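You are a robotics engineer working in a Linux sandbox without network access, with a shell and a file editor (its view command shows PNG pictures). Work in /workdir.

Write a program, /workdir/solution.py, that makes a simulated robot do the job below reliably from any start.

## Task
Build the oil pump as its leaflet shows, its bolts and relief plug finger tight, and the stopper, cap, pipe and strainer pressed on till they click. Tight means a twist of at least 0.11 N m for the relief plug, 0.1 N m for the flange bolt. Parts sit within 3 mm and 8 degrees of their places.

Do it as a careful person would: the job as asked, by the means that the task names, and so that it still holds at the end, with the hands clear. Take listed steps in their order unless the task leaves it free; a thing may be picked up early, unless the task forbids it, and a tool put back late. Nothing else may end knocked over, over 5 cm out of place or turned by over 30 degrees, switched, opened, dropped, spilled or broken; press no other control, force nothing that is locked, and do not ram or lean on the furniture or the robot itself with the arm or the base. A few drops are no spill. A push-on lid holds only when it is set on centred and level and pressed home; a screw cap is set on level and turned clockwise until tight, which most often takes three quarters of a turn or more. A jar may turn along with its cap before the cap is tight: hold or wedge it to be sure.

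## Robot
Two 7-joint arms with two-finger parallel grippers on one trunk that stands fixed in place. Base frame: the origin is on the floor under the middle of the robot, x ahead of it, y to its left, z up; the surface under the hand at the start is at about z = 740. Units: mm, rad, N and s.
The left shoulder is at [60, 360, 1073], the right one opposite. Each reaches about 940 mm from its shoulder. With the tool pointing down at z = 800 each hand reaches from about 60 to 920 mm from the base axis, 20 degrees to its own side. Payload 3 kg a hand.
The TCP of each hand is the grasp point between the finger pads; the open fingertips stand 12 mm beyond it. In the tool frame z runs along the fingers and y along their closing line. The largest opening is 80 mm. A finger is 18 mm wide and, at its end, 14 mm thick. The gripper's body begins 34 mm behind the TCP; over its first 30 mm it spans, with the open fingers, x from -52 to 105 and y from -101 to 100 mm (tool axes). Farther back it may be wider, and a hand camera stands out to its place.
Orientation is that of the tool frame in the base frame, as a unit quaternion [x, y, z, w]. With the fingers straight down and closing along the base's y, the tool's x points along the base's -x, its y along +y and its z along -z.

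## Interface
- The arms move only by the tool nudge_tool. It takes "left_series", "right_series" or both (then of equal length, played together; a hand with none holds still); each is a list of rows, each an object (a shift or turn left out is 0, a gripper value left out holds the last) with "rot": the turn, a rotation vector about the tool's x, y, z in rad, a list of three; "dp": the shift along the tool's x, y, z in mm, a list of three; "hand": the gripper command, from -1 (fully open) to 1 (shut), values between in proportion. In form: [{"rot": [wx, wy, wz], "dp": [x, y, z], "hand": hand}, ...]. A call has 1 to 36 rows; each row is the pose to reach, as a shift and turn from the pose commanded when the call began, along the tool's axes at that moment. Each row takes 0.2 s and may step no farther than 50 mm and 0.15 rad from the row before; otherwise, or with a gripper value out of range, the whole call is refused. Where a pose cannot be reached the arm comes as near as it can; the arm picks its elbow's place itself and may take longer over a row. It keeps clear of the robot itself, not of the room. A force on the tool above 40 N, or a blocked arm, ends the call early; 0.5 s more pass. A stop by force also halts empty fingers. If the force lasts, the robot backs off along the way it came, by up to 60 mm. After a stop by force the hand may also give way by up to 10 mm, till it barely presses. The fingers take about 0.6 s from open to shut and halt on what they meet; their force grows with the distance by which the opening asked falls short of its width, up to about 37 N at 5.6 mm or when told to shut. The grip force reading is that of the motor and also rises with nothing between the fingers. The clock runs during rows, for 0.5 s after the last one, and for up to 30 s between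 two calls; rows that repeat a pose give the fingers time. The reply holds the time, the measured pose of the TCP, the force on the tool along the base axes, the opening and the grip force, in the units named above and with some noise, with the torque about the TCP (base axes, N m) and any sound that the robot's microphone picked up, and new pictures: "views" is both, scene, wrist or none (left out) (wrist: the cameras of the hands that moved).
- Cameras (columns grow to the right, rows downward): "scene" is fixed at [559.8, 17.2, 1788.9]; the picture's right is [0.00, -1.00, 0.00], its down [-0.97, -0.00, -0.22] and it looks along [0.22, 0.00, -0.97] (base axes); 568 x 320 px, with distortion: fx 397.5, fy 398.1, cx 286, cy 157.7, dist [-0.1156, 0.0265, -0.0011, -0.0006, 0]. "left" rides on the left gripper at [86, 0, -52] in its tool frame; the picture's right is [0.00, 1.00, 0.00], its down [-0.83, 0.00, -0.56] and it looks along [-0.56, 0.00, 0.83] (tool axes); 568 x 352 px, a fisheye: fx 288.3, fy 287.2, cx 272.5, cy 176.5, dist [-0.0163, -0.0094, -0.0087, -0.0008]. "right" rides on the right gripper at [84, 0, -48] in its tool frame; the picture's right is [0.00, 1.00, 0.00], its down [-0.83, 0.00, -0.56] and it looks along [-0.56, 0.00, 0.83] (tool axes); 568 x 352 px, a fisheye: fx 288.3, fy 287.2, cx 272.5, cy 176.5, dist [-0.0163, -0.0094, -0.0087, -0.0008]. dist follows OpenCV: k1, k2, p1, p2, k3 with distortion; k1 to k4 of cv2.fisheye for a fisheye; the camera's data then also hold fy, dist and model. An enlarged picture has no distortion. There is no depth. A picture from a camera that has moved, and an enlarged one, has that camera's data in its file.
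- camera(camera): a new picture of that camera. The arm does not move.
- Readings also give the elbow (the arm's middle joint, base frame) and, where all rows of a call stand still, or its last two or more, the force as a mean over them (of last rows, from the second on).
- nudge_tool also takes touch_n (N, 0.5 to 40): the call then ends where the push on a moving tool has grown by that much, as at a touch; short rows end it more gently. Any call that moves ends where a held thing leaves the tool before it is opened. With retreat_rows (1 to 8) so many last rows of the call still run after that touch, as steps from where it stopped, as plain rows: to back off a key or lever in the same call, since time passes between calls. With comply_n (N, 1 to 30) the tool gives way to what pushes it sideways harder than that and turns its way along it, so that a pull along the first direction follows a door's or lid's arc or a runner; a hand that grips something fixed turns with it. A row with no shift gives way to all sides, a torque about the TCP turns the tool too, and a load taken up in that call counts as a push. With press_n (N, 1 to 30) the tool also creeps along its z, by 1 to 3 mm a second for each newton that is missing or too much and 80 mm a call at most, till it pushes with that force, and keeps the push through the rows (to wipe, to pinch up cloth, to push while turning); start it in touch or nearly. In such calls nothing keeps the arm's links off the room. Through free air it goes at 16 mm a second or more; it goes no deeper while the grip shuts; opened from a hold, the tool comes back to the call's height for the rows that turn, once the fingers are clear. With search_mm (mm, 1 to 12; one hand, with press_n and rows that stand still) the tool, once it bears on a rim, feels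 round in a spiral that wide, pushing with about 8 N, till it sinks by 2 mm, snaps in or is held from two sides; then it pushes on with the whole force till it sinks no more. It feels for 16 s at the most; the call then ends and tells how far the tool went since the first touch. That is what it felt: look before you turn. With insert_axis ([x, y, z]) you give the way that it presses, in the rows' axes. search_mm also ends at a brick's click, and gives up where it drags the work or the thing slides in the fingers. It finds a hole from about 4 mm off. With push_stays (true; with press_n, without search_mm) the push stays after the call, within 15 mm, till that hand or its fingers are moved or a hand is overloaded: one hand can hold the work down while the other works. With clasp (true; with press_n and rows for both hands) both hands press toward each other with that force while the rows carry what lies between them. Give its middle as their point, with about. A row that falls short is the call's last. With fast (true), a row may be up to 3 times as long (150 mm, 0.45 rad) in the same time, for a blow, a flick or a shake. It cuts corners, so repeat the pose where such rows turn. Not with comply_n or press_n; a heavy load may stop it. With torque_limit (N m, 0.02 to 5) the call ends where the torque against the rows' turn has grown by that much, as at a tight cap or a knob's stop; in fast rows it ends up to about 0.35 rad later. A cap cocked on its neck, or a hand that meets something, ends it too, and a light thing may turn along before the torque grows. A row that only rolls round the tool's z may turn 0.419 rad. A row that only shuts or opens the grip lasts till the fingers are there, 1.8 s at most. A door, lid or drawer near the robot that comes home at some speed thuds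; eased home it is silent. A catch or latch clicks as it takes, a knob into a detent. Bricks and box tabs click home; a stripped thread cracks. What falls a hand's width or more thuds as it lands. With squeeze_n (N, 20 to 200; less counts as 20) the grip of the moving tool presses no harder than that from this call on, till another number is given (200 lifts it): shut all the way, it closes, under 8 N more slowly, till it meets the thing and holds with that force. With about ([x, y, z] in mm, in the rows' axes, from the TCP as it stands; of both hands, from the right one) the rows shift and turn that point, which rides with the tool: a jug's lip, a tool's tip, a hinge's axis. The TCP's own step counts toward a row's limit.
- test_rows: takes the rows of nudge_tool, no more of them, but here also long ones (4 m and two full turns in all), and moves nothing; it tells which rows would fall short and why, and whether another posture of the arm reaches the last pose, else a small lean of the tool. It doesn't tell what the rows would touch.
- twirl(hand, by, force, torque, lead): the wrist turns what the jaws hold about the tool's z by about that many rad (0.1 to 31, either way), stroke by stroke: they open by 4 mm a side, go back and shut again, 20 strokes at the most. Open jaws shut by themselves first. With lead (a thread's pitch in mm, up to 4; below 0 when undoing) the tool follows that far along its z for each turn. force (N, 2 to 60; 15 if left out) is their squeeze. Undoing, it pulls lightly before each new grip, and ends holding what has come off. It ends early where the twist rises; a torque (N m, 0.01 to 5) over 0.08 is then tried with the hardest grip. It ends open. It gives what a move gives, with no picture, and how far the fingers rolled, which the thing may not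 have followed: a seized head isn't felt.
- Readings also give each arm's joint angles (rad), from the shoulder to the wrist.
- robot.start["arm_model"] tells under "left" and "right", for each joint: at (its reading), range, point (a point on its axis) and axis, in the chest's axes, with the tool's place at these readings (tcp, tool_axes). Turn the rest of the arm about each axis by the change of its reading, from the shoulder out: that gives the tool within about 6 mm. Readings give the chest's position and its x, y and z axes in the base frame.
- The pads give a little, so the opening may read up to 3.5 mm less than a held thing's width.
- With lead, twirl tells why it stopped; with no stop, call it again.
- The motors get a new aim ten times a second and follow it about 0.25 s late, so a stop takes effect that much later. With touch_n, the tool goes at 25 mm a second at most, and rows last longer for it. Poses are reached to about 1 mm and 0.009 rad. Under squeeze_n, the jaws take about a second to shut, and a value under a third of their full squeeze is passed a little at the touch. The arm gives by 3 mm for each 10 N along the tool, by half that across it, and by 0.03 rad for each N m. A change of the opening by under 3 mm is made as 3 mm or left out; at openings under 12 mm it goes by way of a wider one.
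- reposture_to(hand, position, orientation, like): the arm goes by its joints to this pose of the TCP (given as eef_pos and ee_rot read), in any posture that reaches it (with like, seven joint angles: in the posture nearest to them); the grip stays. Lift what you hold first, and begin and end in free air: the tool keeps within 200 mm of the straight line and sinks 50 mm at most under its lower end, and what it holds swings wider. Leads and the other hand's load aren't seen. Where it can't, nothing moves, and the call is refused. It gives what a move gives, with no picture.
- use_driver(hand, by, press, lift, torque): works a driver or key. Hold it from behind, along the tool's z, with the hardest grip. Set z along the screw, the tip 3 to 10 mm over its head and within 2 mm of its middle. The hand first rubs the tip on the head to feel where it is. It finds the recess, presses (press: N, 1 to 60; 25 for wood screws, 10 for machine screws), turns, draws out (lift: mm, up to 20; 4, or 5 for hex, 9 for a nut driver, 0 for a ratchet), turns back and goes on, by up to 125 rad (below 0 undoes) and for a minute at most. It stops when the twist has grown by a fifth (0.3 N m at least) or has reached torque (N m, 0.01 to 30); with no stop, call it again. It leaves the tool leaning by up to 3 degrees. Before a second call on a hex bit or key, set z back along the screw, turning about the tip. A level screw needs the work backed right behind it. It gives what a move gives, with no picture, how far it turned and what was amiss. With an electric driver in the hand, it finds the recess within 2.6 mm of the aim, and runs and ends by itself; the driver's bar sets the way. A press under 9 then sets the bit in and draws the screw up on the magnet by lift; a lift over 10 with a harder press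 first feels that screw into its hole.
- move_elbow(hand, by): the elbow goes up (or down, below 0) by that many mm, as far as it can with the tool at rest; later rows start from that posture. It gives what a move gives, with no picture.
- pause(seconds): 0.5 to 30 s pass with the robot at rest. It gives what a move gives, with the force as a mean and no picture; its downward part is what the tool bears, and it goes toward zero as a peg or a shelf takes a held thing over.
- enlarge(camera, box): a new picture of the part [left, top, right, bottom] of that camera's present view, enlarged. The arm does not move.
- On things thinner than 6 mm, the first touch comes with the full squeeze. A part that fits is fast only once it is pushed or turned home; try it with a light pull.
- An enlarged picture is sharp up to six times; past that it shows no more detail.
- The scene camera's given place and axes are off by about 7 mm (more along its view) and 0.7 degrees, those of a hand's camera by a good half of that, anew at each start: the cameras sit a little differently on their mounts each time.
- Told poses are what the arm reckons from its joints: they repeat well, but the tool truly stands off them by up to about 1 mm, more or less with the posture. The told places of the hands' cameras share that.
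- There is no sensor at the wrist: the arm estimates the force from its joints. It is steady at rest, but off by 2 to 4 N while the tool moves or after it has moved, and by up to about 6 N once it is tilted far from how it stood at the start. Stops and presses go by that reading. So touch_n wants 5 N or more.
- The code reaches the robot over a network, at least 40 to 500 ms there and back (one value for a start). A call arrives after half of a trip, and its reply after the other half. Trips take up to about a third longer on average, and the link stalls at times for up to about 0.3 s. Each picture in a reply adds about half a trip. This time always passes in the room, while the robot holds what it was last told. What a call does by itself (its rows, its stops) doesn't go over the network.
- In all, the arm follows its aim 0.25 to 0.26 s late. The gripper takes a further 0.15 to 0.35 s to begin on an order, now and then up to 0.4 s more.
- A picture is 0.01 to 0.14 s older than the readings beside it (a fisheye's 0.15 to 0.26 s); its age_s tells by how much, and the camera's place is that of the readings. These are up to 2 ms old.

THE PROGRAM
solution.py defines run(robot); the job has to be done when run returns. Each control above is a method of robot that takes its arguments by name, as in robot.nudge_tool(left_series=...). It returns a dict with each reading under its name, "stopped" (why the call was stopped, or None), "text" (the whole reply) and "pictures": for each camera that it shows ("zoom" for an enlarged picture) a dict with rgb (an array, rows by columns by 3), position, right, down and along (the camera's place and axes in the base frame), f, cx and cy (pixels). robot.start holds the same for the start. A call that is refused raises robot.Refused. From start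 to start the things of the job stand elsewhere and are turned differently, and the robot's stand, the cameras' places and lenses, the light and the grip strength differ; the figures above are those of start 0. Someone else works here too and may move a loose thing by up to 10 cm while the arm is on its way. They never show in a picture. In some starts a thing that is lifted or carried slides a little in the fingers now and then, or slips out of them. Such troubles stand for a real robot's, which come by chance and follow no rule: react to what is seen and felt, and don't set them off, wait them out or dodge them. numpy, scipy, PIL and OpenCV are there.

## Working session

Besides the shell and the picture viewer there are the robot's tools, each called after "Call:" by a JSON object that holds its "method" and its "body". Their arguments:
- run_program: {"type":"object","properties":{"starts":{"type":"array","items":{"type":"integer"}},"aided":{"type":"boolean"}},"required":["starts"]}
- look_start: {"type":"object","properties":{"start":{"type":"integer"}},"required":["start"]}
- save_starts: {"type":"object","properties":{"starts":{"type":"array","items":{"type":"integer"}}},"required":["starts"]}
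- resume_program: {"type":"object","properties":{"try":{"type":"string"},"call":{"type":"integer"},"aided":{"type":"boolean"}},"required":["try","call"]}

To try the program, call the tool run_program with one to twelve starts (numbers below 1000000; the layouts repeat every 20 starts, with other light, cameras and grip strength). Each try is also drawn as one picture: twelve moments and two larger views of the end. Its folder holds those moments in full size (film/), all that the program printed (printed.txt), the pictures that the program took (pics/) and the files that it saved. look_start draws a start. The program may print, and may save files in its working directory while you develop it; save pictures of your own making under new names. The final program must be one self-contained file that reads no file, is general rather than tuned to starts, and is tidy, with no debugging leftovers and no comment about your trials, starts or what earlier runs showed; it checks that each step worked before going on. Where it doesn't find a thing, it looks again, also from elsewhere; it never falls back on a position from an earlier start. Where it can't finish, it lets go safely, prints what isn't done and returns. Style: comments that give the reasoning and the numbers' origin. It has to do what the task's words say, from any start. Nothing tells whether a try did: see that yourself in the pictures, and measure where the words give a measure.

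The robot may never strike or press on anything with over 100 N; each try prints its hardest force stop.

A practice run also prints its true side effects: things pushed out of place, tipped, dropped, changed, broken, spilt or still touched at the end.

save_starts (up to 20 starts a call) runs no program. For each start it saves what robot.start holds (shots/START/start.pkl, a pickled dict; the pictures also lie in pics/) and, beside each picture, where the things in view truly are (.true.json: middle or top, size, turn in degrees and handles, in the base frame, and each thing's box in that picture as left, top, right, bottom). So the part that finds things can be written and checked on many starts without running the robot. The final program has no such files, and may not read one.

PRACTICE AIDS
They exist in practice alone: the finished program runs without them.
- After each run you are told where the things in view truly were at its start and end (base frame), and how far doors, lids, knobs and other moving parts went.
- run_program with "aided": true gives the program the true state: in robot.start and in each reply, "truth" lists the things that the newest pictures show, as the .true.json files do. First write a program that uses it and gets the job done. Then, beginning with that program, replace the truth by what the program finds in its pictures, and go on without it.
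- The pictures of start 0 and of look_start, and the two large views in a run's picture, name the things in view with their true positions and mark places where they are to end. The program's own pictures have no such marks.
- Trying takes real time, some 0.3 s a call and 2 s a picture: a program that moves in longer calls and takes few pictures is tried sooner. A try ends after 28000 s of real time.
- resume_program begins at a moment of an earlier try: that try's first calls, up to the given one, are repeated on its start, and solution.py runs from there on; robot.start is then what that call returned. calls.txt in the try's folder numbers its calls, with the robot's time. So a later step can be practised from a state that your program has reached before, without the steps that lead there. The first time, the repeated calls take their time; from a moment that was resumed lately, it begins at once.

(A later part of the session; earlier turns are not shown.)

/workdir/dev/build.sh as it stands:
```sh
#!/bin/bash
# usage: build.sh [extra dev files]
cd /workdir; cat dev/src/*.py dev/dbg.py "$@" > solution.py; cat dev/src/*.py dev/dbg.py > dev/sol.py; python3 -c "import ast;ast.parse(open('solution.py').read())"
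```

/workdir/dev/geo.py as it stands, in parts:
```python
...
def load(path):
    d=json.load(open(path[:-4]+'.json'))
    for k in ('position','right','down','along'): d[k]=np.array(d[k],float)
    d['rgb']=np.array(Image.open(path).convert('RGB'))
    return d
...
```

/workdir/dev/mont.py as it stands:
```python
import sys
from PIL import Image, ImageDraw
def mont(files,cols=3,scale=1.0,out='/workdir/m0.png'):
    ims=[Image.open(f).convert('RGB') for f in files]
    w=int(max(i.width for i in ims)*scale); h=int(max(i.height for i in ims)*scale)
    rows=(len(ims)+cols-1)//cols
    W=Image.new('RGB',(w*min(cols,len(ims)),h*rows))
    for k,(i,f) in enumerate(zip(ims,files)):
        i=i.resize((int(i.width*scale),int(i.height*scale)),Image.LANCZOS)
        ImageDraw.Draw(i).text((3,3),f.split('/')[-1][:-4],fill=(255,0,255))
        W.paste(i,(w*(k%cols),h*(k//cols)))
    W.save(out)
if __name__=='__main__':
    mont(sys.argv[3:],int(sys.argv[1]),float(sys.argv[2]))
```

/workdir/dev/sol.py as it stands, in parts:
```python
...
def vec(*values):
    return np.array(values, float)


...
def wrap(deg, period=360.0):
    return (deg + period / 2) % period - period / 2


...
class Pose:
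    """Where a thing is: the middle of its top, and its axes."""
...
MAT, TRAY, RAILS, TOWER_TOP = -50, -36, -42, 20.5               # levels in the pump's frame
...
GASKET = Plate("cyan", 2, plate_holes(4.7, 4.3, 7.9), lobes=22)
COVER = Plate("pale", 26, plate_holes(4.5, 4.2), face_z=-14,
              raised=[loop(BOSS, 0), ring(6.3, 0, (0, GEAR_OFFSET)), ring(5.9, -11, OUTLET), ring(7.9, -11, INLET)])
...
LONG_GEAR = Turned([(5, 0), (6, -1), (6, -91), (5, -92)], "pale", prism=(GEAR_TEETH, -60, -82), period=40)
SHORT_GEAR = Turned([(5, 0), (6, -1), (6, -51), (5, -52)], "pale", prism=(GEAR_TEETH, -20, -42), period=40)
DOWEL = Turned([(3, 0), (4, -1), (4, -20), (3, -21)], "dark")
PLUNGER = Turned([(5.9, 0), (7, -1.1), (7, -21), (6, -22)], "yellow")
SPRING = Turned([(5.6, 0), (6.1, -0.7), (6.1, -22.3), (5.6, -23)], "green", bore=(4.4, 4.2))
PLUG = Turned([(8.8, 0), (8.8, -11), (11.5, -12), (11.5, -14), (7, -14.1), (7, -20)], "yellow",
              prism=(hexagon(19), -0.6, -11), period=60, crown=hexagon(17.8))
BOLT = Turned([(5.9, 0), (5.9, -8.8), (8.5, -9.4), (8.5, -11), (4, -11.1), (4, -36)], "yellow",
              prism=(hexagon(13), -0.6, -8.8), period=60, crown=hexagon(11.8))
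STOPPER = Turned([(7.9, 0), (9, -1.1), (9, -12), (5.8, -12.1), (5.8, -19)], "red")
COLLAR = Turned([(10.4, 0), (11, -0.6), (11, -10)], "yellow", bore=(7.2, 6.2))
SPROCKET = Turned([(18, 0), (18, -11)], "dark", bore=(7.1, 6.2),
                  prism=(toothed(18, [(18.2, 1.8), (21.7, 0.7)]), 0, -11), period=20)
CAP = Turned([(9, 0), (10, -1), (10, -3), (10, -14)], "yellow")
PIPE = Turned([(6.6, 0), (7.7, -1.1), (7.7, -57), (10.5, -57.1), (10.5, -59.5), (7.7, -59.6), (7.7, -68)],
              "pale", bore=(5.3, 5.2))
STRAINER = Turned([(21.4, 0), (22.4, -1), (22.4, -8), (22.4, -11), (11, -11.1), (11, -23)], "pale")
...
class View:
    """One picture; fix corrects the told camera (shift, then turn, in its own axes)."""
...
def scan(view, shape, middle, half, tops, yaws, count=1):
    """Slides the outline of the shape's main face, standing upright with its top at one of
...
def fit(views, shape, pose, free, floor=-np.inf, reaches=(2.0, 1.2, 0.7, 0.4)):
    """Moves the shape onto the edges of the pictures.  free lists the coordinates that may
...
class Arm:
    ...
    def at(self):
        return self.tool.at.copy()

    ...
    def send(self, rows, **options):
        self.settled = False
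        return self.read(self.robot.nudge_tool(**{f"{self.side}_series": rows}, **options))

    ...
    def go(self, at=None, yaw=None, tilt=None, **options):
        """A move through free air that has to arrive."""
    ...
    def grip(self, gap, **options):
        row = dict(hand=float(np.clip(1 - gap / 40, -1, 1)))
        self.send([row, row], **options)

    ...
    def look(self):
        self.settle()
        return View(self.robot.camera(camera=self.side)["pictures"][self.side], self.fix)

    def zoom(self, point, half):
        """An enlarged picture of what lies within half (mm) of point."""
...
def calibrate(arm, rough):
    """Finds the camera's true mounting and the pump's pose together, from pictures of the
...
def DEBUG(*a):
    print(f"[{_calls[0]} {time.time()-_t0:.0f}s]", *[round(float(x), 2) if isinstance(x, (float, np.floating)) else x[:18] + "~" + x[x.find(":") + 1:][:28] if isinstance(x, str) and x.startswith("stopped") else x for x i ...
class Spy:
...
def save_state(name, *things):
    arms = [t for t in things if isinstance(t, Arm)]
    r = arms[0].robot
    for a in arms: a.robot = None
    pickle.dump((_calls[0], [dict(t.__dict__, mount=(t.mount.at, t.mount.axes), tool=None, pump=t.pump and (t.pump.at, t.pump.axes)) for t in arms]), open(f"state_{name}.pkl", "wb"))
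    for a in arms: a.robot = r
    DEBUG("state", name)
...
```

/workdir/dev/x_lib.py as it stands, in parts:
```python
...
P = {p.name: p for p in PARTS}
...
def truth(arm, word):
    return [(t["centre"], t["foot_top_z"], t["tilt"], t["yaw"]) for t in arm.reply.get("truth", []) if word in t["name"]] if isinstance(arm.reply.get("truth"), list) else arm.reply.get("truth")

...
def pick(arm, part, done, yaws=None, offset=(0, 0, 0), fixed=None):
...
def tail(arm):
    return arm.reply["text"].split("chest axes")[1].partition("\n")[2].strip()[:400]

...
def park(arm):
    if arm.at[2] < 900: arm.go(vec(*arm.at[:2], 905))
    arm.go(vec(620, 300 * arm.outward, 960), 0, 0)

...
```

```bash
cd /workdir && for n in gasket cover collar sprocket; do echo "#### $n"; for r in runs/018_start*; do echo -n "${r: -2}: "; awk "/$n plan/,/state $n/" $r/out.txt | grep -E "lowered|height|DROPPED |FAILED" | sed -e 's/stopped in row [0-9]* *(*~ the force on the tool chang/T/' -e 's/^\[[0-9]* [0-9]*s\] *//' -e 's/stops so far.*//' -e 's/off \[[^]]*\]//' | tr -s ' ' | tr '\n' '|' | cut -c1-230; echo; done; done; grep -n -B3 -A3 "61 N" runs/018_start31/out.txt | head -20 | cut -c1-220
```

```text
#### gasket
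26: lowered T top 11.34 [-2.4 0.2 -0.1] 37.0 |height gasket -0.35 yaw 0.04 0.21 [([780.0, 50.0, 810.0], [802.0, 818.0], 7, -90.0)]|

27: lowered T top 12.09 [-0.5 -0.3 2.1] 37.3 |height gasket -0.24 yaw 0.14 0.25 [([780.0, 50.0, 810.0], [802.0, 817.0], 7, -90.0)]|

28: lowered T top 13.66 [-0.6 2. -2.2] 37.1 |height gasket -0.4 yaw -0.19 0.25 [([781.0, 50.0, 811.0], [802.0, 820.0], 8, -89.0)]|

29: lowered T top 11.06 [-0.6 -0.5 -1.4] 37.1 |height gasket -0.06 yaw 0.07 0.22 [([780.0, 50.0, 810.0], [802.0, 819.0], 7, -90.0)]|

30: lowered None top 7.19 [ 0.3 -2.1 3.7] 37.2 |height gasket 2.62 yaw 0.42 0.81 [([780.0, 50.0, 803.0], [802.0, 804.0], 0, -89.0)]|

31: lowered None top 8.72 [-2.8 -3.9 5.5] 37.1 |height gasket 2.41 yaw 0.6 0.78 [([780.0, 50.0, 803.0], [802.0, 804.0], 0, -90.0)]|

32: lowered None top 9.04 [-3. 0. 3.8] 37.2 |height gasket 0.23 yaw -0.67 0.23 [([781.0, 49.0, 811.0], [802.0, 819.0], 8, -90.0)]|

33: lowered T top 12.22 [ 0.8 0.9 -0.4] 37.3 |height gasket -0.2 yaw -0.23 0.27 [([781.0, 48.0, 810.0], [802.0, 818.0], 7, -90.0)]|

34: lowered None top 9.52 [0.8 0.4 5.6] 37.2 |height gasket -0.15 yaw 0.1 0.25 [([780.0, 51.0, 811.0], [802.0, 819.0], 8, -90.0)]|

36: lowered None top 7.12 [2.1 0.1 1.9] 37.1 |height gasket 0.17 yaw 0.03 0.21 [([781.0, 50.0, 810.0], [802.0, 818.0], 7, -89.0)]|

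#### cover
26: lowered T top 40.53 [-0.9 1.3 -2.5] 59.5 |lowered None top 27.63 [-2.9 -1.8 0.9] 59.5 |height cover 27.75 yaw 0.47 0.55 [([780.0, 50.0, 817.0], [804.0, 830.0], 0, -90.0)]|

27: lowered T top 40.34 [ 1. 0.1 -2.9] 59.4 |lowered T top 39.05 [ 0.9 -0.2 -1.1] 59.4 |height cover 35.71 yaw -0.61 0.27 [([780.0, 50.0, 827.0], [811.0, 842.0], 3, -90.0)]|

28: lowered T top 38.18 [-0.6 0.7 -2.6] 59.4 |lowered None top 27.47 [-1.5 0. -2.2] 59.5 |height cover 27.84 yaw 0.0 0.58 [([780.0, 50.0, 817.0], [804.0, 830.0], 0, -90.0)]|

29: lowered T top 40.88 [-0.9 -0.6 -3.1] 59.5 |lowered T top 39.98 [-1.4 1.4 -3.9] 59.5 |height cover 37.61 yaw -0.46 0.26 [([780.0, 50.0, 829.0], [813.0, 844.0], 2, -90.0)]|

30: lowered T top 38.64 [ 1.1 -2.7 -3.2] 59.5 |lowered None top 28.74 [ 2.4 -2.1 -1.7] 59.5 |height cover 27.91 yaw -0.24 0.74 [([780.0, 50.0, 817.0], [804.0, 830.0], 0, -90.0)]|

31: lowered None top 28.25 [-1.3 -1. -0.9] 59.3 |height cover 28.41 yaw -0.02 0.58 [([781.0, 50.0, 817.0], [804.0, 830.0], 0, -90.0)]|

32: lowered T top 42.77 [-2.7 -0.2 -1.8] 59.4 |lowered T top 40.66 [-1. 1.6 -1.5] 59.4 |height cover 28.16 yaw 1.34 0.59 [([780.0, 50.0, 817.0], [804.0, 830.0], 0, -89.0)]|

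33: lowered T top 41.35 [ 0.8 -0.9 -1.7] 59.4 |lowered T top 40.35 [ 0.7 -0.2 -0.3] 59.4 |height cover 38.25 yaw 0.55 0.25 [([780.0, 49.0, 828.0], [813.0, 844.0], 2, -90.0)]|

34: lowered T top 42.66 [ 0.8 1.6 -2.3] 59.4 |lowered None top 27.36 [ 0.2 -1.9 1. ] 59.4 |height cover 28.22 yaw 0.16 0.61 [([780.0, 50.0, 817.0], [804.0, 830.0], 0, -90.0)]|

36: lowered T top 38.89 [ 1.4 1.3 -3.2] 59.4 |lowered T top 38.89 [ 0.3 2.4 -2.8] 59.4 |height cover 28.09 yaw 0.39 0.61 [([780.0, 50.0, 817.0], [804.0, 830.0], 0, -89.0)]|

#### collar
26: lowered None top 38.55 [-0.7 0.8 2.5] 21.2 |height collar 38.44 yaw 0.0 0.69 [([780.0, 68.0, 835.0], [830.0, 840.0], 0, -71.0)]|

27: lowered None top 38.86 [-1.2 -1.2 4.9] 20.8 |height collar 38.91 yaw 0.0 0.45 [([781.0, 68.0, 835.0], [830.0, 840.0], 0, -71.0)]|

28: lowered None top 38.55 [1.5 2.3 2.3] 20.9 |height collar 38.33 yaw 0.0 0.6 [([780.0, 68.0, 835.0], [830.0, 840.0], 0, -70.0)]|

29: lowered T top 46.56 [-0.9 0.4 -0.3] 21.1 |lowered None top 46.46 [-2.5 1.8 11.1] 21.1 |height collar 45.79 yaw 0.0 0.19 [([780.0, 69.0, 843.0], [837.0, 849.0], 4, -70.0)]|

30: lowered None top 38.22 [-0.5 -2.4 3.9] 21.0 |height collar 38.56 yaw 0.0 0.97 [([780.0, 68.0, 835.0], [830.0, 840.0], 0, -71.0)]|

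31: lowered None top 38.35 [ 0. -1.2 1.8] 20.7 |height collar 38.75 yaw 0.0 0.63 [([781.0, 68.0, 835.0], [830.0, 840.0], 0, -70.0)]|

32: lowered None top 38.57 [0. 1.3 1.7] 20.9 |height collar 38.9 yaw 0.0 0.75 [([780.0, 68.0, 835.0], [830.0, 840.0], 0, -70.0)]|

33: lowered None top 38.33 [-0.5 -1. 2.5] 21.1 |height collar 38.87 yaw 0.0 0.71 [([780.0, 67.0, 835.0], [830.0, 840.0], 0, -70.0)]|

34: lowered None top 37.92 [0.9 1.1 3.6] 21.0 |height collar 38.47 yaw 0.0 0.46 [([780.0, 68.0, 835.0], [830.0, 840.0], 0, -69.0)]|

36: lowered None top 38.16 [ 1.8 -0.6 4.1] 20.9 |height collar 38.7 yaw 0.0 0.75 [([781.0, 68.0, 835.0], [830.0, 840.0], 0, -70.0)]|

#### sprocket
26: lowered None top 49.51 [-0.9 0.8 2.4] 42.8 |height sprocket 49.28 yaw 0.31 0.68 [([780.0, 68.0, 845.0], [840.0, 851.0], 0, -90.0)]|

27: lowered None top 49.18 [ 0.7 -0.2 2.4] 42.7 |height sprocket 49.52 yaw 1.19 0.42 [([780.0, 67.0, 845.0], [840.0, 851.0], 0, -90.0)]|

28: lowered None top 49.12 [-1.2 0.6 0.8] 42.7 |height sprocket 49.44 yaw -0.22 0.75 [([780.0, 68.0, 845.0], [840.0, 851.0], 0, -90.0)]|

29: lowered T top 58.06 [ 0.3 2.5 -0.9] 42.5 |lowered None top 57.86 [ 1. 5.1 12.4] 42.5 |height sprocket 57.29 yaw 1.3 0.24 [([780.0, 70.0, 853.0], [846.0, 860.0], 4, -91.0)]|

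30: lowered None top 48.85 [ 0.7 -1.9 1.7] 43.0 |height sprocket 49.33 yaw -3.05 0.3 [([780.0, 69.0, 845.0], [840.0, 851.0], 0, -90.0)]|

31: lowered None top 49.47 [-0.3 -0.7 3. ] 42.5 |height sprocket 49.46 yaw -0.69 0.71 [([780.0, 68.0, 845.0], [840.0, 851.0], 0, -91.0)]|

32: lowered None top 49.21 [-0.8 1.1 0.2] 42.9 |height sprocket 49.58 yaw -0.14 0.71 [([781.0, 68.0, 845.0], [840.0, 851.0], 0, -90.0)]|

33: lowered None top 49.27 [ 0.1 -0.9 1.7] 42.9 |height sprocket 49.17 yaw -0.54 0.73 [([780.0, 68.0, 845.0], [840.0, 851.0], 0, -90.0)]|

34: DROPPED sprocket [ 779.8 -295.5 792.3] 0.0 |DROPPED truth [([839.0, -245.0, 757.0], 0, -86.0)]|

36: lowered None top 49.1 [2. 0.8 1.1] 42.1 |height sprocket 49.58 yaw -2.94 0.7 [([781.0, 68.0, 845.0], [840.0, 851.0], 0, -93.0)]|

42-[122 323s] dowel2 plan -63.45 0.0 60.0 0
43-[129 347s]   seen [ 1.35 -0.96  0.  ] 0.95 [ 1.31 -0.83  0.  ] 1.0 [ 1.37 -0.89 -0.04] 0.0 0.97 ('true-', [-1.4, 1.0, -0.4], 0, -90.0)
44-[131 353s]   grip None [ 0.73  0.19 -0.06] 6.6 40.1 [ 1.  -0.2  0.6]
45:[132 358s]   lifted None 6.6 [ 0.7  1.1 -0.8] stops so far: 1, the hardest at 61 N
46-[134 361s]   in hand [0.48 0.22 0.  ] 0.0 0.65 6.6 ('true-', [-1.2, 0.4, 0.4], 0, -90.0)
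47-[134 361s]   level 836.84 810.1 830.84
48-[143 379s]   in hand [-0.03 -0.24  0.  ] 0.0 0.5 6.6 ('true-', [-0.7, 0.2, -0.3], 0, -30.0)
49-[144 386s]   lowered stopped in row 5 (~ the force on the tool chang top 19.56 off [ 0.27 -0.06] [ 1.5  0.3 -0.7] 6.6 
50:[145 394s]   press 12 19.46 [0.47 0.04] [-5.3  3.  12.5] stops so far: 1, the hardest at 61 N
51-[149 404s]   height dowel2 19.44 yaw 0.0 0.3 [([780.0, 100.0, 811.0], [800.0, 821.0], 1, -30.0)]
52-[151 409s]   push 80.0 0 None [0.13 0.36 7.3 ] [1.4 1.1 3.4] 0.0
53:[152 417s]   push 15 [ 1.12 -0.64  4.2 ] [-2.6  3.3 14. ] stops so far: 1, the hardest at 61 N
54:[153 426s]   push 30 [1.83 0.76 3.3 ] [-7.9  6.4 29.3] stops so far: 1, the hardest at 61 N
55-[156 433s]   height dowel2 14.31 yaw 0.0 0.13 [([780.0, 101.0, 805.0], [794.0, 816.0], 5, -30.0)]
56-[156 433s] state dowel2
57-[156 434s] plunger plan -42.14 20.0 -30.0 18
58-[163 445s]   seen [ 1.1  -0.94  0.  ] 0.96 [ 2.18 -0.47  0.  ] 0.98 [ 0.52 -1.16  0.86] 0.0 0.96 ('true-', [-1.1, 0.9, 0.1], 0, -90.0)
59-[165 453s]   grip None [-0.32 -0.14  0.75] 12.5 39.8 [0.5 0.3 0.2]
60:[166 458s]   lifted None 12.5 [ 1.1  0.5 -1.4] stops so far: 1, the hardest at 61 N
61-[168 461s]   in hand [-0.07 -0.07  0.  ] 0.0 0.76 12.5 ('true-', [-0.1, 0.2, -0.9], 1, -90.0)
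```

```bash
cd /workdir && awk '/^=== 129 /,/^=== 133 /' runs/018_start31/texts.txt | grep -vE "^(right_|chest|left_joint|left_elbow)" | cut -c1-260; grep -E "^(12[5-9]|13[0-3])" runs/018_start31/calls.txt | cut -c1-200
```

```text
=== 129 enlarge {'camera': 'left', 'box': [232, 192, 337, 297]}
4.89 times; it has an f, cx and cy of its own
=== 130 nudge_tool {'left_series': 3, 'touch_n': 8}
clock: 189.1
left_eef_pos: [722.1, 343.3, 784.7]
left_ee_rot: [0.001, 1.0, -0.001, -0.002]
left_wrist_force: [0.9, -0.1, 0.5]
left_torque: [0.01, 0.08, 0.01]
left_finger_gap: 17.9
left_grip_force: 0.0
left joints allow a turn about the tool's z of: [4.189, -2.443]
stops so far: 1, the hardest at 61 N
=== 131 nudge_tool {'left_series': 2, 'squeeze_n': 200}
clock: 190.6
left_eef_pos: [722.1, 343.3, 784.8]
left_ee_rot: [0.001, 1.0, -0.001, -0.002]
left_wrist_force: [1.0, -0.2, 0.6]
left_mean force: [0.99, -0.12, 0.5]
left_torque: [0.01, 0.08, 0.02]
left_finger_gap: 6.6
left_grip_force: 40.1
left joints allow a turn about the tool's z of: [4.189, -2.443]
stops so far: 1, the hardest at 61 N
=== 132 nudge_tool {'left_series': 3}
clock: 191.9
left_eef_pos: [721.0, 342.6, 810.0]
left_ee_rot: [0.001, 1.0, -0.002, -0.003]
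left_wrist_force: [0.7, 1.1, -0.8]
left_torque: [-0.09, 0.01, -0.12]
left_finger_gap: 6.6
left_grip_force: 40.2
left joints allow a turn about the tool's z of: [4.189, -2.443]
stops so far: 1, the hardest at 61 N
=== 133 pause {'seconds': 0.5}
125 184.4 s pause
126 184.6 s enlarge
127 186.2 s nudge_tool
128 187.5 s pause
129 187.7 s enlarge
130 189.1 s nudge_tool
131 190.6 s nudge_tool
132 191.9 s nudge_tool
133 193.1 s pause
```

```bash
cd /workdir && python3 dev/pics.py 018_start26 4 0.7 241 246 264 270 && cp m0.png m1.png && python3 dev/pics.py 018_start26 4 0.7 521 526 532 540
```

```text
(no output)
```

```bash
cd /workdir; n=$(grep -n "61 N" runs/018_start31/texts.txt | head -1 | cut -d: -f1); sed -n "$((n-60)),$((n+3))p" runs/018_start31/texts.txt | grep -vE "^(right_|chest|left_joint|left_elbow|left joints)" | cut -c1-260
```

```text
left_finger_gap: 0.0
left_grip_force: 27.1
=== 119 nudge_tool {'left_series': 4, 'press_n': 30, 'insert_axis': [0.11102438458870809, -0.004463362152967609, 0.9938076596731332]}
clock: 174.9
left_eef_pos: [780.5, -2.5, 825.7]
left_ee_rot: [0.343, 0.938, -0.017, 0.054]
left_wrist_force: [-10.7, 7.5, 27.8]
left_mean force: [-9.73, 6.88, 25.51]
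left_torque: [-0.1, 0.32, -0.02]
left_finger_gap: 0.0
left_grip_force: 27.7
=== 120 nudge_tool {'left_series': 3}
clock: 176.0
left_eef_pos: [778.7, -1.8, 815.3]
left_ee_rot: [0.342, 0.938, -0.017, 0.048]
left_wrist_force: [0.3, 1.2, 1.0]
left_torque: [-0.03, 0.03, 0.07]
left_finger_gap: 40.2
left_grip_force: 0.1
stops so far: 1, the hardest at 61 N
stopped in row 2 (left hand): the force on the tool passed its limit at 61 N (the readings are from after the stop); the commanded pose is now the measured one
=== 121 pause {'seconds': 0.5}
clock: 177.2
```

View /workdir/m1.png

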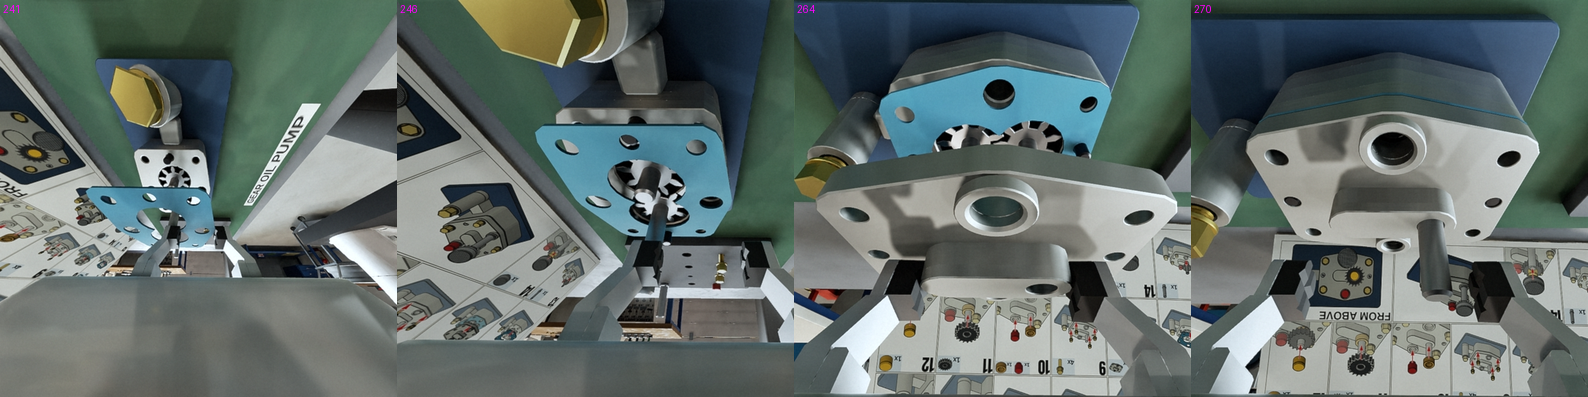

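View /workdir/m0.png

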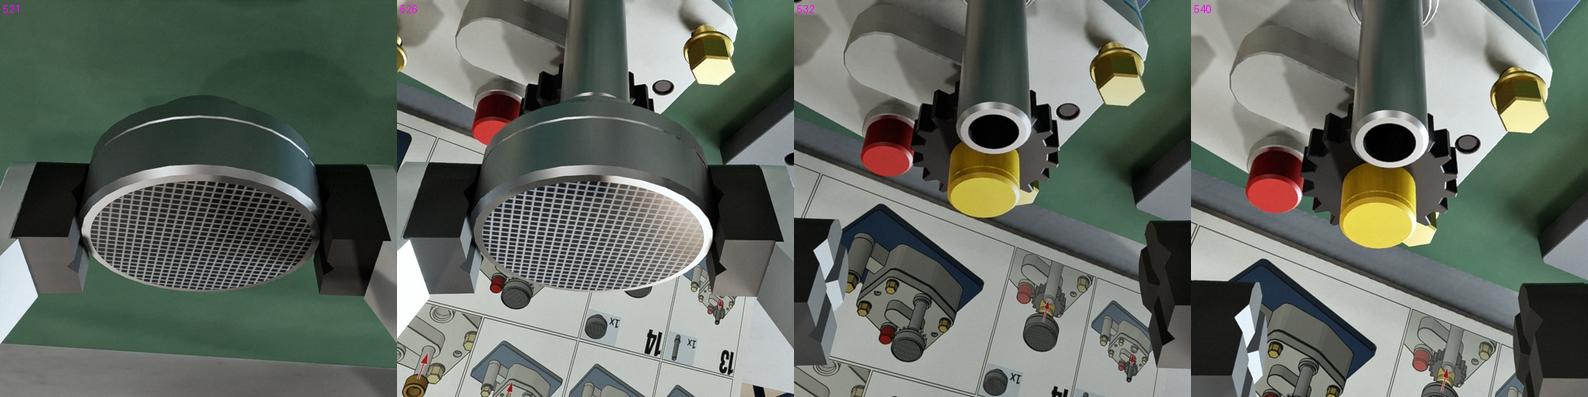

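```bash
cd /workdir
nproc; ls runs/016_start21/pics | tail -5; python3 dev/pics.py 016_start21 2 1.4 44 60 2>&1 | tail -1; grep -n "camera" runs/016_start21/calls.txt
```

```text
2
057_zoom.png
058_right.json
058_right.png
063_right.json
063_right.png
4:4 4.6 s camera
23:23 40.1 s camera
27:27 47.4 s camera
47:47 77.6 s camera
51:51 85.1 s camera
```

```bash
cd /workdir && ls runs/016_start21/pics/*.png | xargs -n1 basename | tr '\n' ' '; python3 dev/mont.py 2 1.4 $(ls runs/016_start21/pics/*_left.png | tail -1) runs/016_start21/pics/063_right.png $(ls runs/016_start35/pics/*_left.png | tail -1) $(ls runs/016_start35/pics/*_right.png | tail -1); cat dev/geo.py; cat runs/016_start21/pics/063_right.json | head -c 600; python3 -c "
import json;d=json.load(open('start0/pics/000_scene.true.json')) if __import__('os').path.exists('start0/pics/000_scene.true.json') else None;print(d)"; ls shots | head -3; ls shots/0/pics
```

```text
000_left.png 000_right.png 000_scene.png 004_left.png 008_zoom.png 012_zoom.png 015_zoom.png 019_zoom.png 023_zoom.png 027_zoom.png 028_left.png 033_left.png 038_zoom.png 042_zoom.png 046_zoom.png 049_zoom.png 053_zoom.png 057_zoom.png 058_right.png 063_right.png import json, numpy as np, cv2
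from PIL import Image
def load(path):
    d=json.load(open(path[:-4]+'.json'))
    for k in ('position','right','down','along'): d[k]=np.array(d[k],float)
    d['rgb']=np.array(Image.open(path).convert('RGB'))
    return d
def ray(p,u,v):
    d=p['along']+p['right']*(u-p['cx'])/p['f']+p['down']*(v-p['cy'])/p['f']
    return d/np.linalg.norm(d)
def onz(p,u,v,z):
    d=ray(p,u,v); return p['position']+d*(z-p['position'][2])/d[2]
{"position": [629.3, -236.9, 1016.3], "right": [-0.0045, 1.0, 0.0033], "down": [0.8286, 0.0019, 0.5598], "along": [0.5598, 0.0053, -0.8286], "f": 288.3, "cx": 272.5, "cy": 176.5, "fy": 287.2, "dist": [-0.0163, -0.0094, -0.0087, -0.0008], "model": "fisheye", "age_s": 0.184}None
0
1
10
000_left.json
000_left.png
000_left.true.json
000_right.json
000_right.png
000_right.true.json
000_scene.json
000_scene.png
000_scene.true.json
```

View /workdir/m0.png

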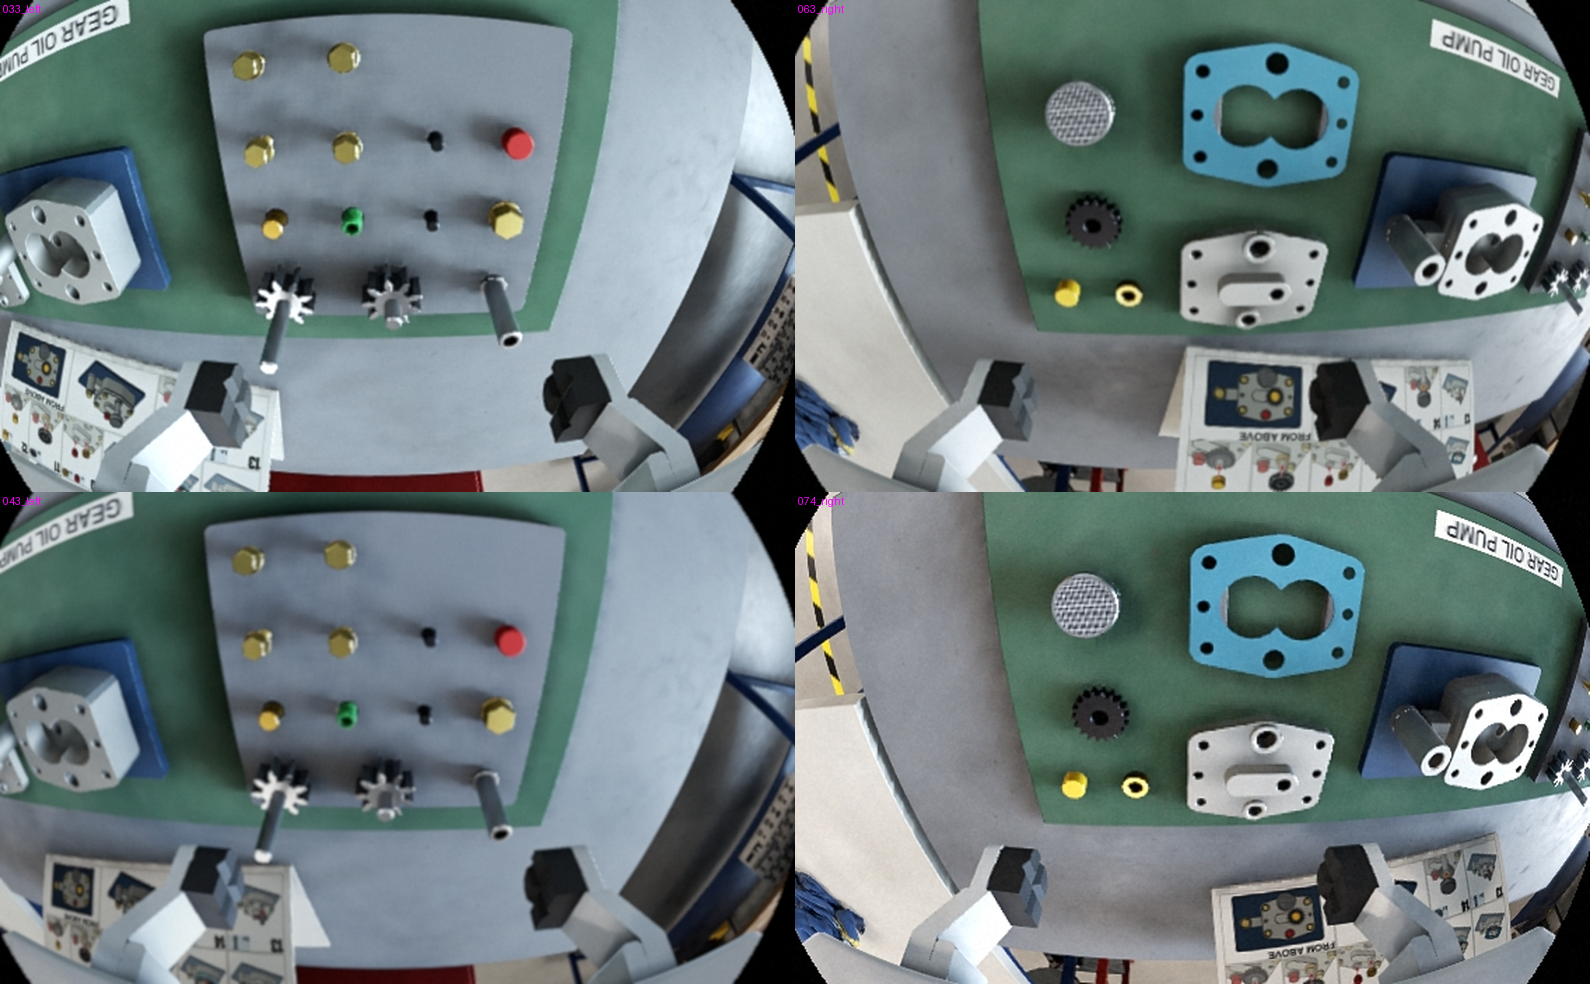

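```bash
cd /workdir && dev/build.sh && cat > dev/t8.py <<'EOF'
import sys,glob,pickle,time; sys.path.insert(0,'/workdir/dev')
from sol import *
from geo import load
K={'left':[('short',SHORT_GEAR,TRAY+42,[(835,318)]),('long',LONG_GEAR,TRAY+82,[(835,240)]),('dowel',DOWEL,TRAY+15,[(775,344),(720,344)]),('plunger',PLUNGER,TRAY+16,[(775,240)]),
('spring',SPRING,TRAY+17,[(775,292)]),('plug',PLUG,TRAY+14,[(775,395)]),('bolt',BOLT,TRAY+25,[(720,240),(720,292),(668,240),(668,292)]),('stopper',STOPPER,TRAY+12,[(720,395)]),('pipe',PIPE,TRAY+61,[(835,395)])],
'right':[('gasket',GASKET,MAT+10,[(695,-168)]),('cover',COVER,MAT+26,[(835,-168)]),('collar',COLLAR,MAT+10,[(850,-272)]),('sprocket',SPROCKET,MAT+11,[(780,-295)]),('cap',CAP,MAT+14,[(850,-326)]),('strainer',STRAINER,MAT+23,[(690,-295)])]}
for r in ('21','35','47'):
    run='runs/016_start'+r
    _,ds=pickle.load(open(run+'/state_calib.pkl','rb'))
    for d in ds:
        side=d['side']; v=View(load(sorted(glob.glob(f'{run}/pics/*_{side}.png'))[-1]),d['fix']); pz=d['pump'][0][2]
        for n,s,top,homes in K[side]:
            t=time.time()
            yaws=np.arange(0,s.period,min(s.period/6,np.degrees(2.5/s.radius))) if s.period else [0]
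            pl=scan(v,s,vec(765,300 if side=='left' else -240),150,[pz+top],yaws,len(homes)+3)
            out=[]
            for sc,p in pl:
                q,su=fit([v],s,p,(0,1,5) if s.period else (0,1),pz+(TRAY if side=='left' else MAT),reaches=(2.5,1.5))
                dd=min(np.hypot(*(q.at[:2]-h)) for h in homes)
                out.append(('*' if dd<4 else ' ')+'%.2f/%.2f'%(sc,su))
            print(r,n.ljust(8),' '.join(out),'%.1fs'%(time.time()-t))
EOF
python3 dev/t8.py
```

```text
21 short     0.97/0.46 *0.87/0.56  0.53/0.13  0.50/0.12 0.3s
21 long     *0.97/0.58  0.87/0.38  0.53/0.13  0.50/0.10 0.2s
21 dowel     1.16/0.28  1.10/0.49  1.05/0.28  1.05/0.29  0.99/0.33 0.1s
21 plunger  *1.18/0.50  0.97/0.46  0.97/0.54  0.92/0.45 0.1s
21 spring   *1.03/0.35  0.91/0.50  0.87/0.29  0.67/0.35 0.1s
21 plug     *1.13/0.69  0.75/0.22  0.72/0.25  0.69/0.23 0.2s
21 bolt      1.04/0.44 *0.95/0.58 *0.90/0.65 *0.90/0.51  0.87/0.24 *0.83/0.60  0.76/0.23 0.2s
21 stopper  *1.18/0.74  0.74/0.43  0.71/0.31  0.64/0.33 0.1s
21 pipe     *1.19/0.37  1.04/0.27  0.97/0.23  0.91/0.20 0.1s
21 gasket   *1.29/0.94  0.63/0.41  0.35/0.15  0.30/0.15 1.3s
21 cover    *1.26/0.63  0.89/0.58  0.55/0.16  0.50/0.09 2.7s
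21 collar   *1.28/0.64  1.02/0.47  0.81/0.41  0.68/0.56 0.1s
21 sprocket *0.68/0.45  0.48/0.14  0.48/0.12  0.43/0.05 0.2s
21 cap       1.23/0.44 *1.15/0.70  0.93/0.40  0.81/0.33 0.1s
21 strainer *1.24/0.57  0.75/0.24  0.74/0.17  0.74/0.23 0.1s
35 short     0.94/0.32 *0.81/0.48  0.52/0.12  0.51/0.16 0.2s
35 long     *0.94/0.46  0.81/0.31  0.52/0.08  0.51/0.13 0.2s
35 dowel     1.16/0.32  1.09/0.33  1.04/0.44  1.03/0.36  0.94/0.54 0.1s
35 plunger  *1.18/0.61  0.90/0.52  0.89/0.36  0.88/0.47 0.1s
35 spring   *0.95/0.41  0.88/0.57  0.77/0.22  0.63/0.30 0.1s
35 plug     *1.07/0.58  0.69/0.23  0.65/0.12  0.64/0.27 0.2s
35 bolt      1.06/0.53 *0.92/0.46 *0.87/0.44 *0.87/0.45 *0.84/0.54  0.81/0.26  0.71/0.23 0.2s
35 stopper  *1.16/0.69  0.67/0.35  0.63/0.29  0.59/0.55 0.1s
35 pipe      1.12/0.27 *1.04/0.33  0.96/0.24  0.89/0.23 0.1s
35 gasket   *1.30/0.97  0.65/0.45  0.35/0.13  0.30/0.17 1.4s
35 cover    *1.28/0.82  0.91/0.63  0.56/0.14  0.49/0.13 2.7s
35 collar   *1.26/0.72  1.05/0.52  0.82/0.47  0.74/0.65 0.1s
35 sprocket *0.74/0.61  0.47/0.17  0.44/0.13  0.44/0.13 0.2s
35 cap       1.25/0.55 *1.18/0.73  0.93/0.43  0.81/0.33 0.1s
35 strainer *1.27/0.64  0.84/0.21  0.78/0.26  0.74/0.19 0.1s
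47 short     0.92/0.52 *0.85/0.65  0.52/0.16  0.52/0.15 0.2s
47 long     *0.92/0.66  0.85/0.46  0.52/0.13  0.52/0.12 0.2s
47 dowel     1.14/0.53  1.11/0.31  1.04/0.27  1.00/0.29  0.99/0.32 0.1s
47 plunger  *1.23/0.53  1.12/0.45  1.02/0.52  1.02/0.54 0.1s
47 spring   *0.98/0.32  0.90/0.50  0.89/0.30  0.73/0.32 0.1s
47 plug     *1.18/0.76  0.83/0.27  0.77/0.25  0.75/0.34 0.1s
47 bolt      1.09/0.45 *0.99/0.57 *0.97/0.58  0.95/0.29 *0.93/0.66 *0.90/0.44  0.90/0.24 0.2s
47 stopper  *1.19/0.75  0.72/0.31  0.72/0.48  0.66/0.38 0.1s
47 pipe     *1.16/0.52  1.06/0.25  1.04/0.25  0.92/0.26 0.1s
47 gasket   *1.29/0.98  0.64/0.48  0.35/0.12  0.31/0.10 1.3s
47 cover    *1.29/0.71  0.89/0.60  0.57/0.14  0.52/0.14 2.5s
47 collar    1.06/0.43 *1.01/0.71  0.93/0.43  0.72/0.64 0.1s
47 sprocket *0.77/0.58  0.49/0.13  0.47/0.09  0.46/0.23 0.2s
47 cap      *1.23/0.74  1.12/0.43  1.02/0.29  0.87/0.41 0.1s
47 strainer *1.26/0.58  0.83/0.25  0.76/0.24  0.74/0.20 0.1s
```

```bash
cd /workdir && cat > dev/x_data.py <<'EOF'

def grab(arm, y, tag, store):
    p = arm.pump.at
    arm.go(vec(p[0] - 75, y, p[2] + 150), 0, 0, gap=80)
    views = [arm.look()]; tr = arm.robot.truth()
    for dx in (-115, -20, 75):
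        for dy in (-100, 0, 100):
            views.append(arm.zoom(vec(p[0] + dx, y + dy, p[2] - 25), 78))
    store[tag] = dict(side=arm.side, fix=arm.fix, pump=arm.pump.at, y=y, pics=[v.picture for v in views], truth=tr)
    pickle.dump(store, open("data.pkl", "wb"))

def run(robot):
    robot = Spy(robot)
    n = int(os.getcwd().split("start")[-1]) if "start" in os.getcwd() else int(robot.start["left_eef_pos"][0] * 10)
    DEBUG(os.getcwd(), n, [k for k in robot.start])
    L, R = Arm(robot, "left"), Arm(robot, "right")
    R.go(vec(600, -330, 1000), 0, 0)
    calibrate(L, Pose(vec(780, 50, 802)))
    store = {}
    grab(L, 325, "L0", store)
    park(L)
    calibrate(R, L.pump)
    grab(R, -225, "R0", store)
    park(R)
    save_state("calib", L, R)
    # long rolls
    for rows in ([dict(rot=[0, 0, -0.4 * k]) for k in range(1, 4)], [dict(rot=[0, 0, 0.418 * k], dp=[0, 0, 0.1 * k]) for k in range(1, 11)], [dict(rot=[0, 0, 0.418 * k]) for k in range(1, 11)], [dict(rot=[0, 0, -0.418 * k]) for k in range(1, 8)]):
        try:
            r = L.send(rows); DEBUG("roll", len(rows), r["clock"], r["left_joint angles"], L.at, r["stopped"])
        except robot.Refused as e:
            DEBUG("refused", str(e)[:300])
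    L.yaw = wrap(L.yaw); L.go(yaw=0, tilt=0)
    names = [("dowel2", "plunger", "bolt3", "short"), ("spring", "stopper", "dowel2", "pipe"), ("plug", "bolt4", "plunger", "long")][n % 3]
    done = []
    for k, name in enumerate(names):
        try:
            part = P[name]
            pick(L, part, done, fixed=(0, 0, 0, 10))
            L.go(vec(*L.at[:2], 900))
            x, y = [(650, 150), (660, 60), (715, 165), (850, 160)][k]
            yaw = [-100, -130, 60, -150][(k + n) % 4] if k < 3 else -170
            L.go(vec(x, y, 900), yaw, -50)
            L.go(vec(x, y, 752 + 14 + part.shape.length * 0.75), step=15)
            L.grip(part.width + 25); L.robot.pause(seconds=1)
            DEBUG("dropped", name, tail(L))
            L.go(vec(x, y, 900)); L.go(vec(700, 250, 920), 0, 0)
        except Exception as e:
            import traceback; DEBUG("FAILED", name, traceback.format_exc()[-400:])
    grab(L, 150, "L1", store)
    grab(L, 325, "L2", store)
    park(L)
    save_state("lying", L, R)
EOF
dev/build.sh dev/x_lib.py dev/x_data.py
```

```text
(no output)
```

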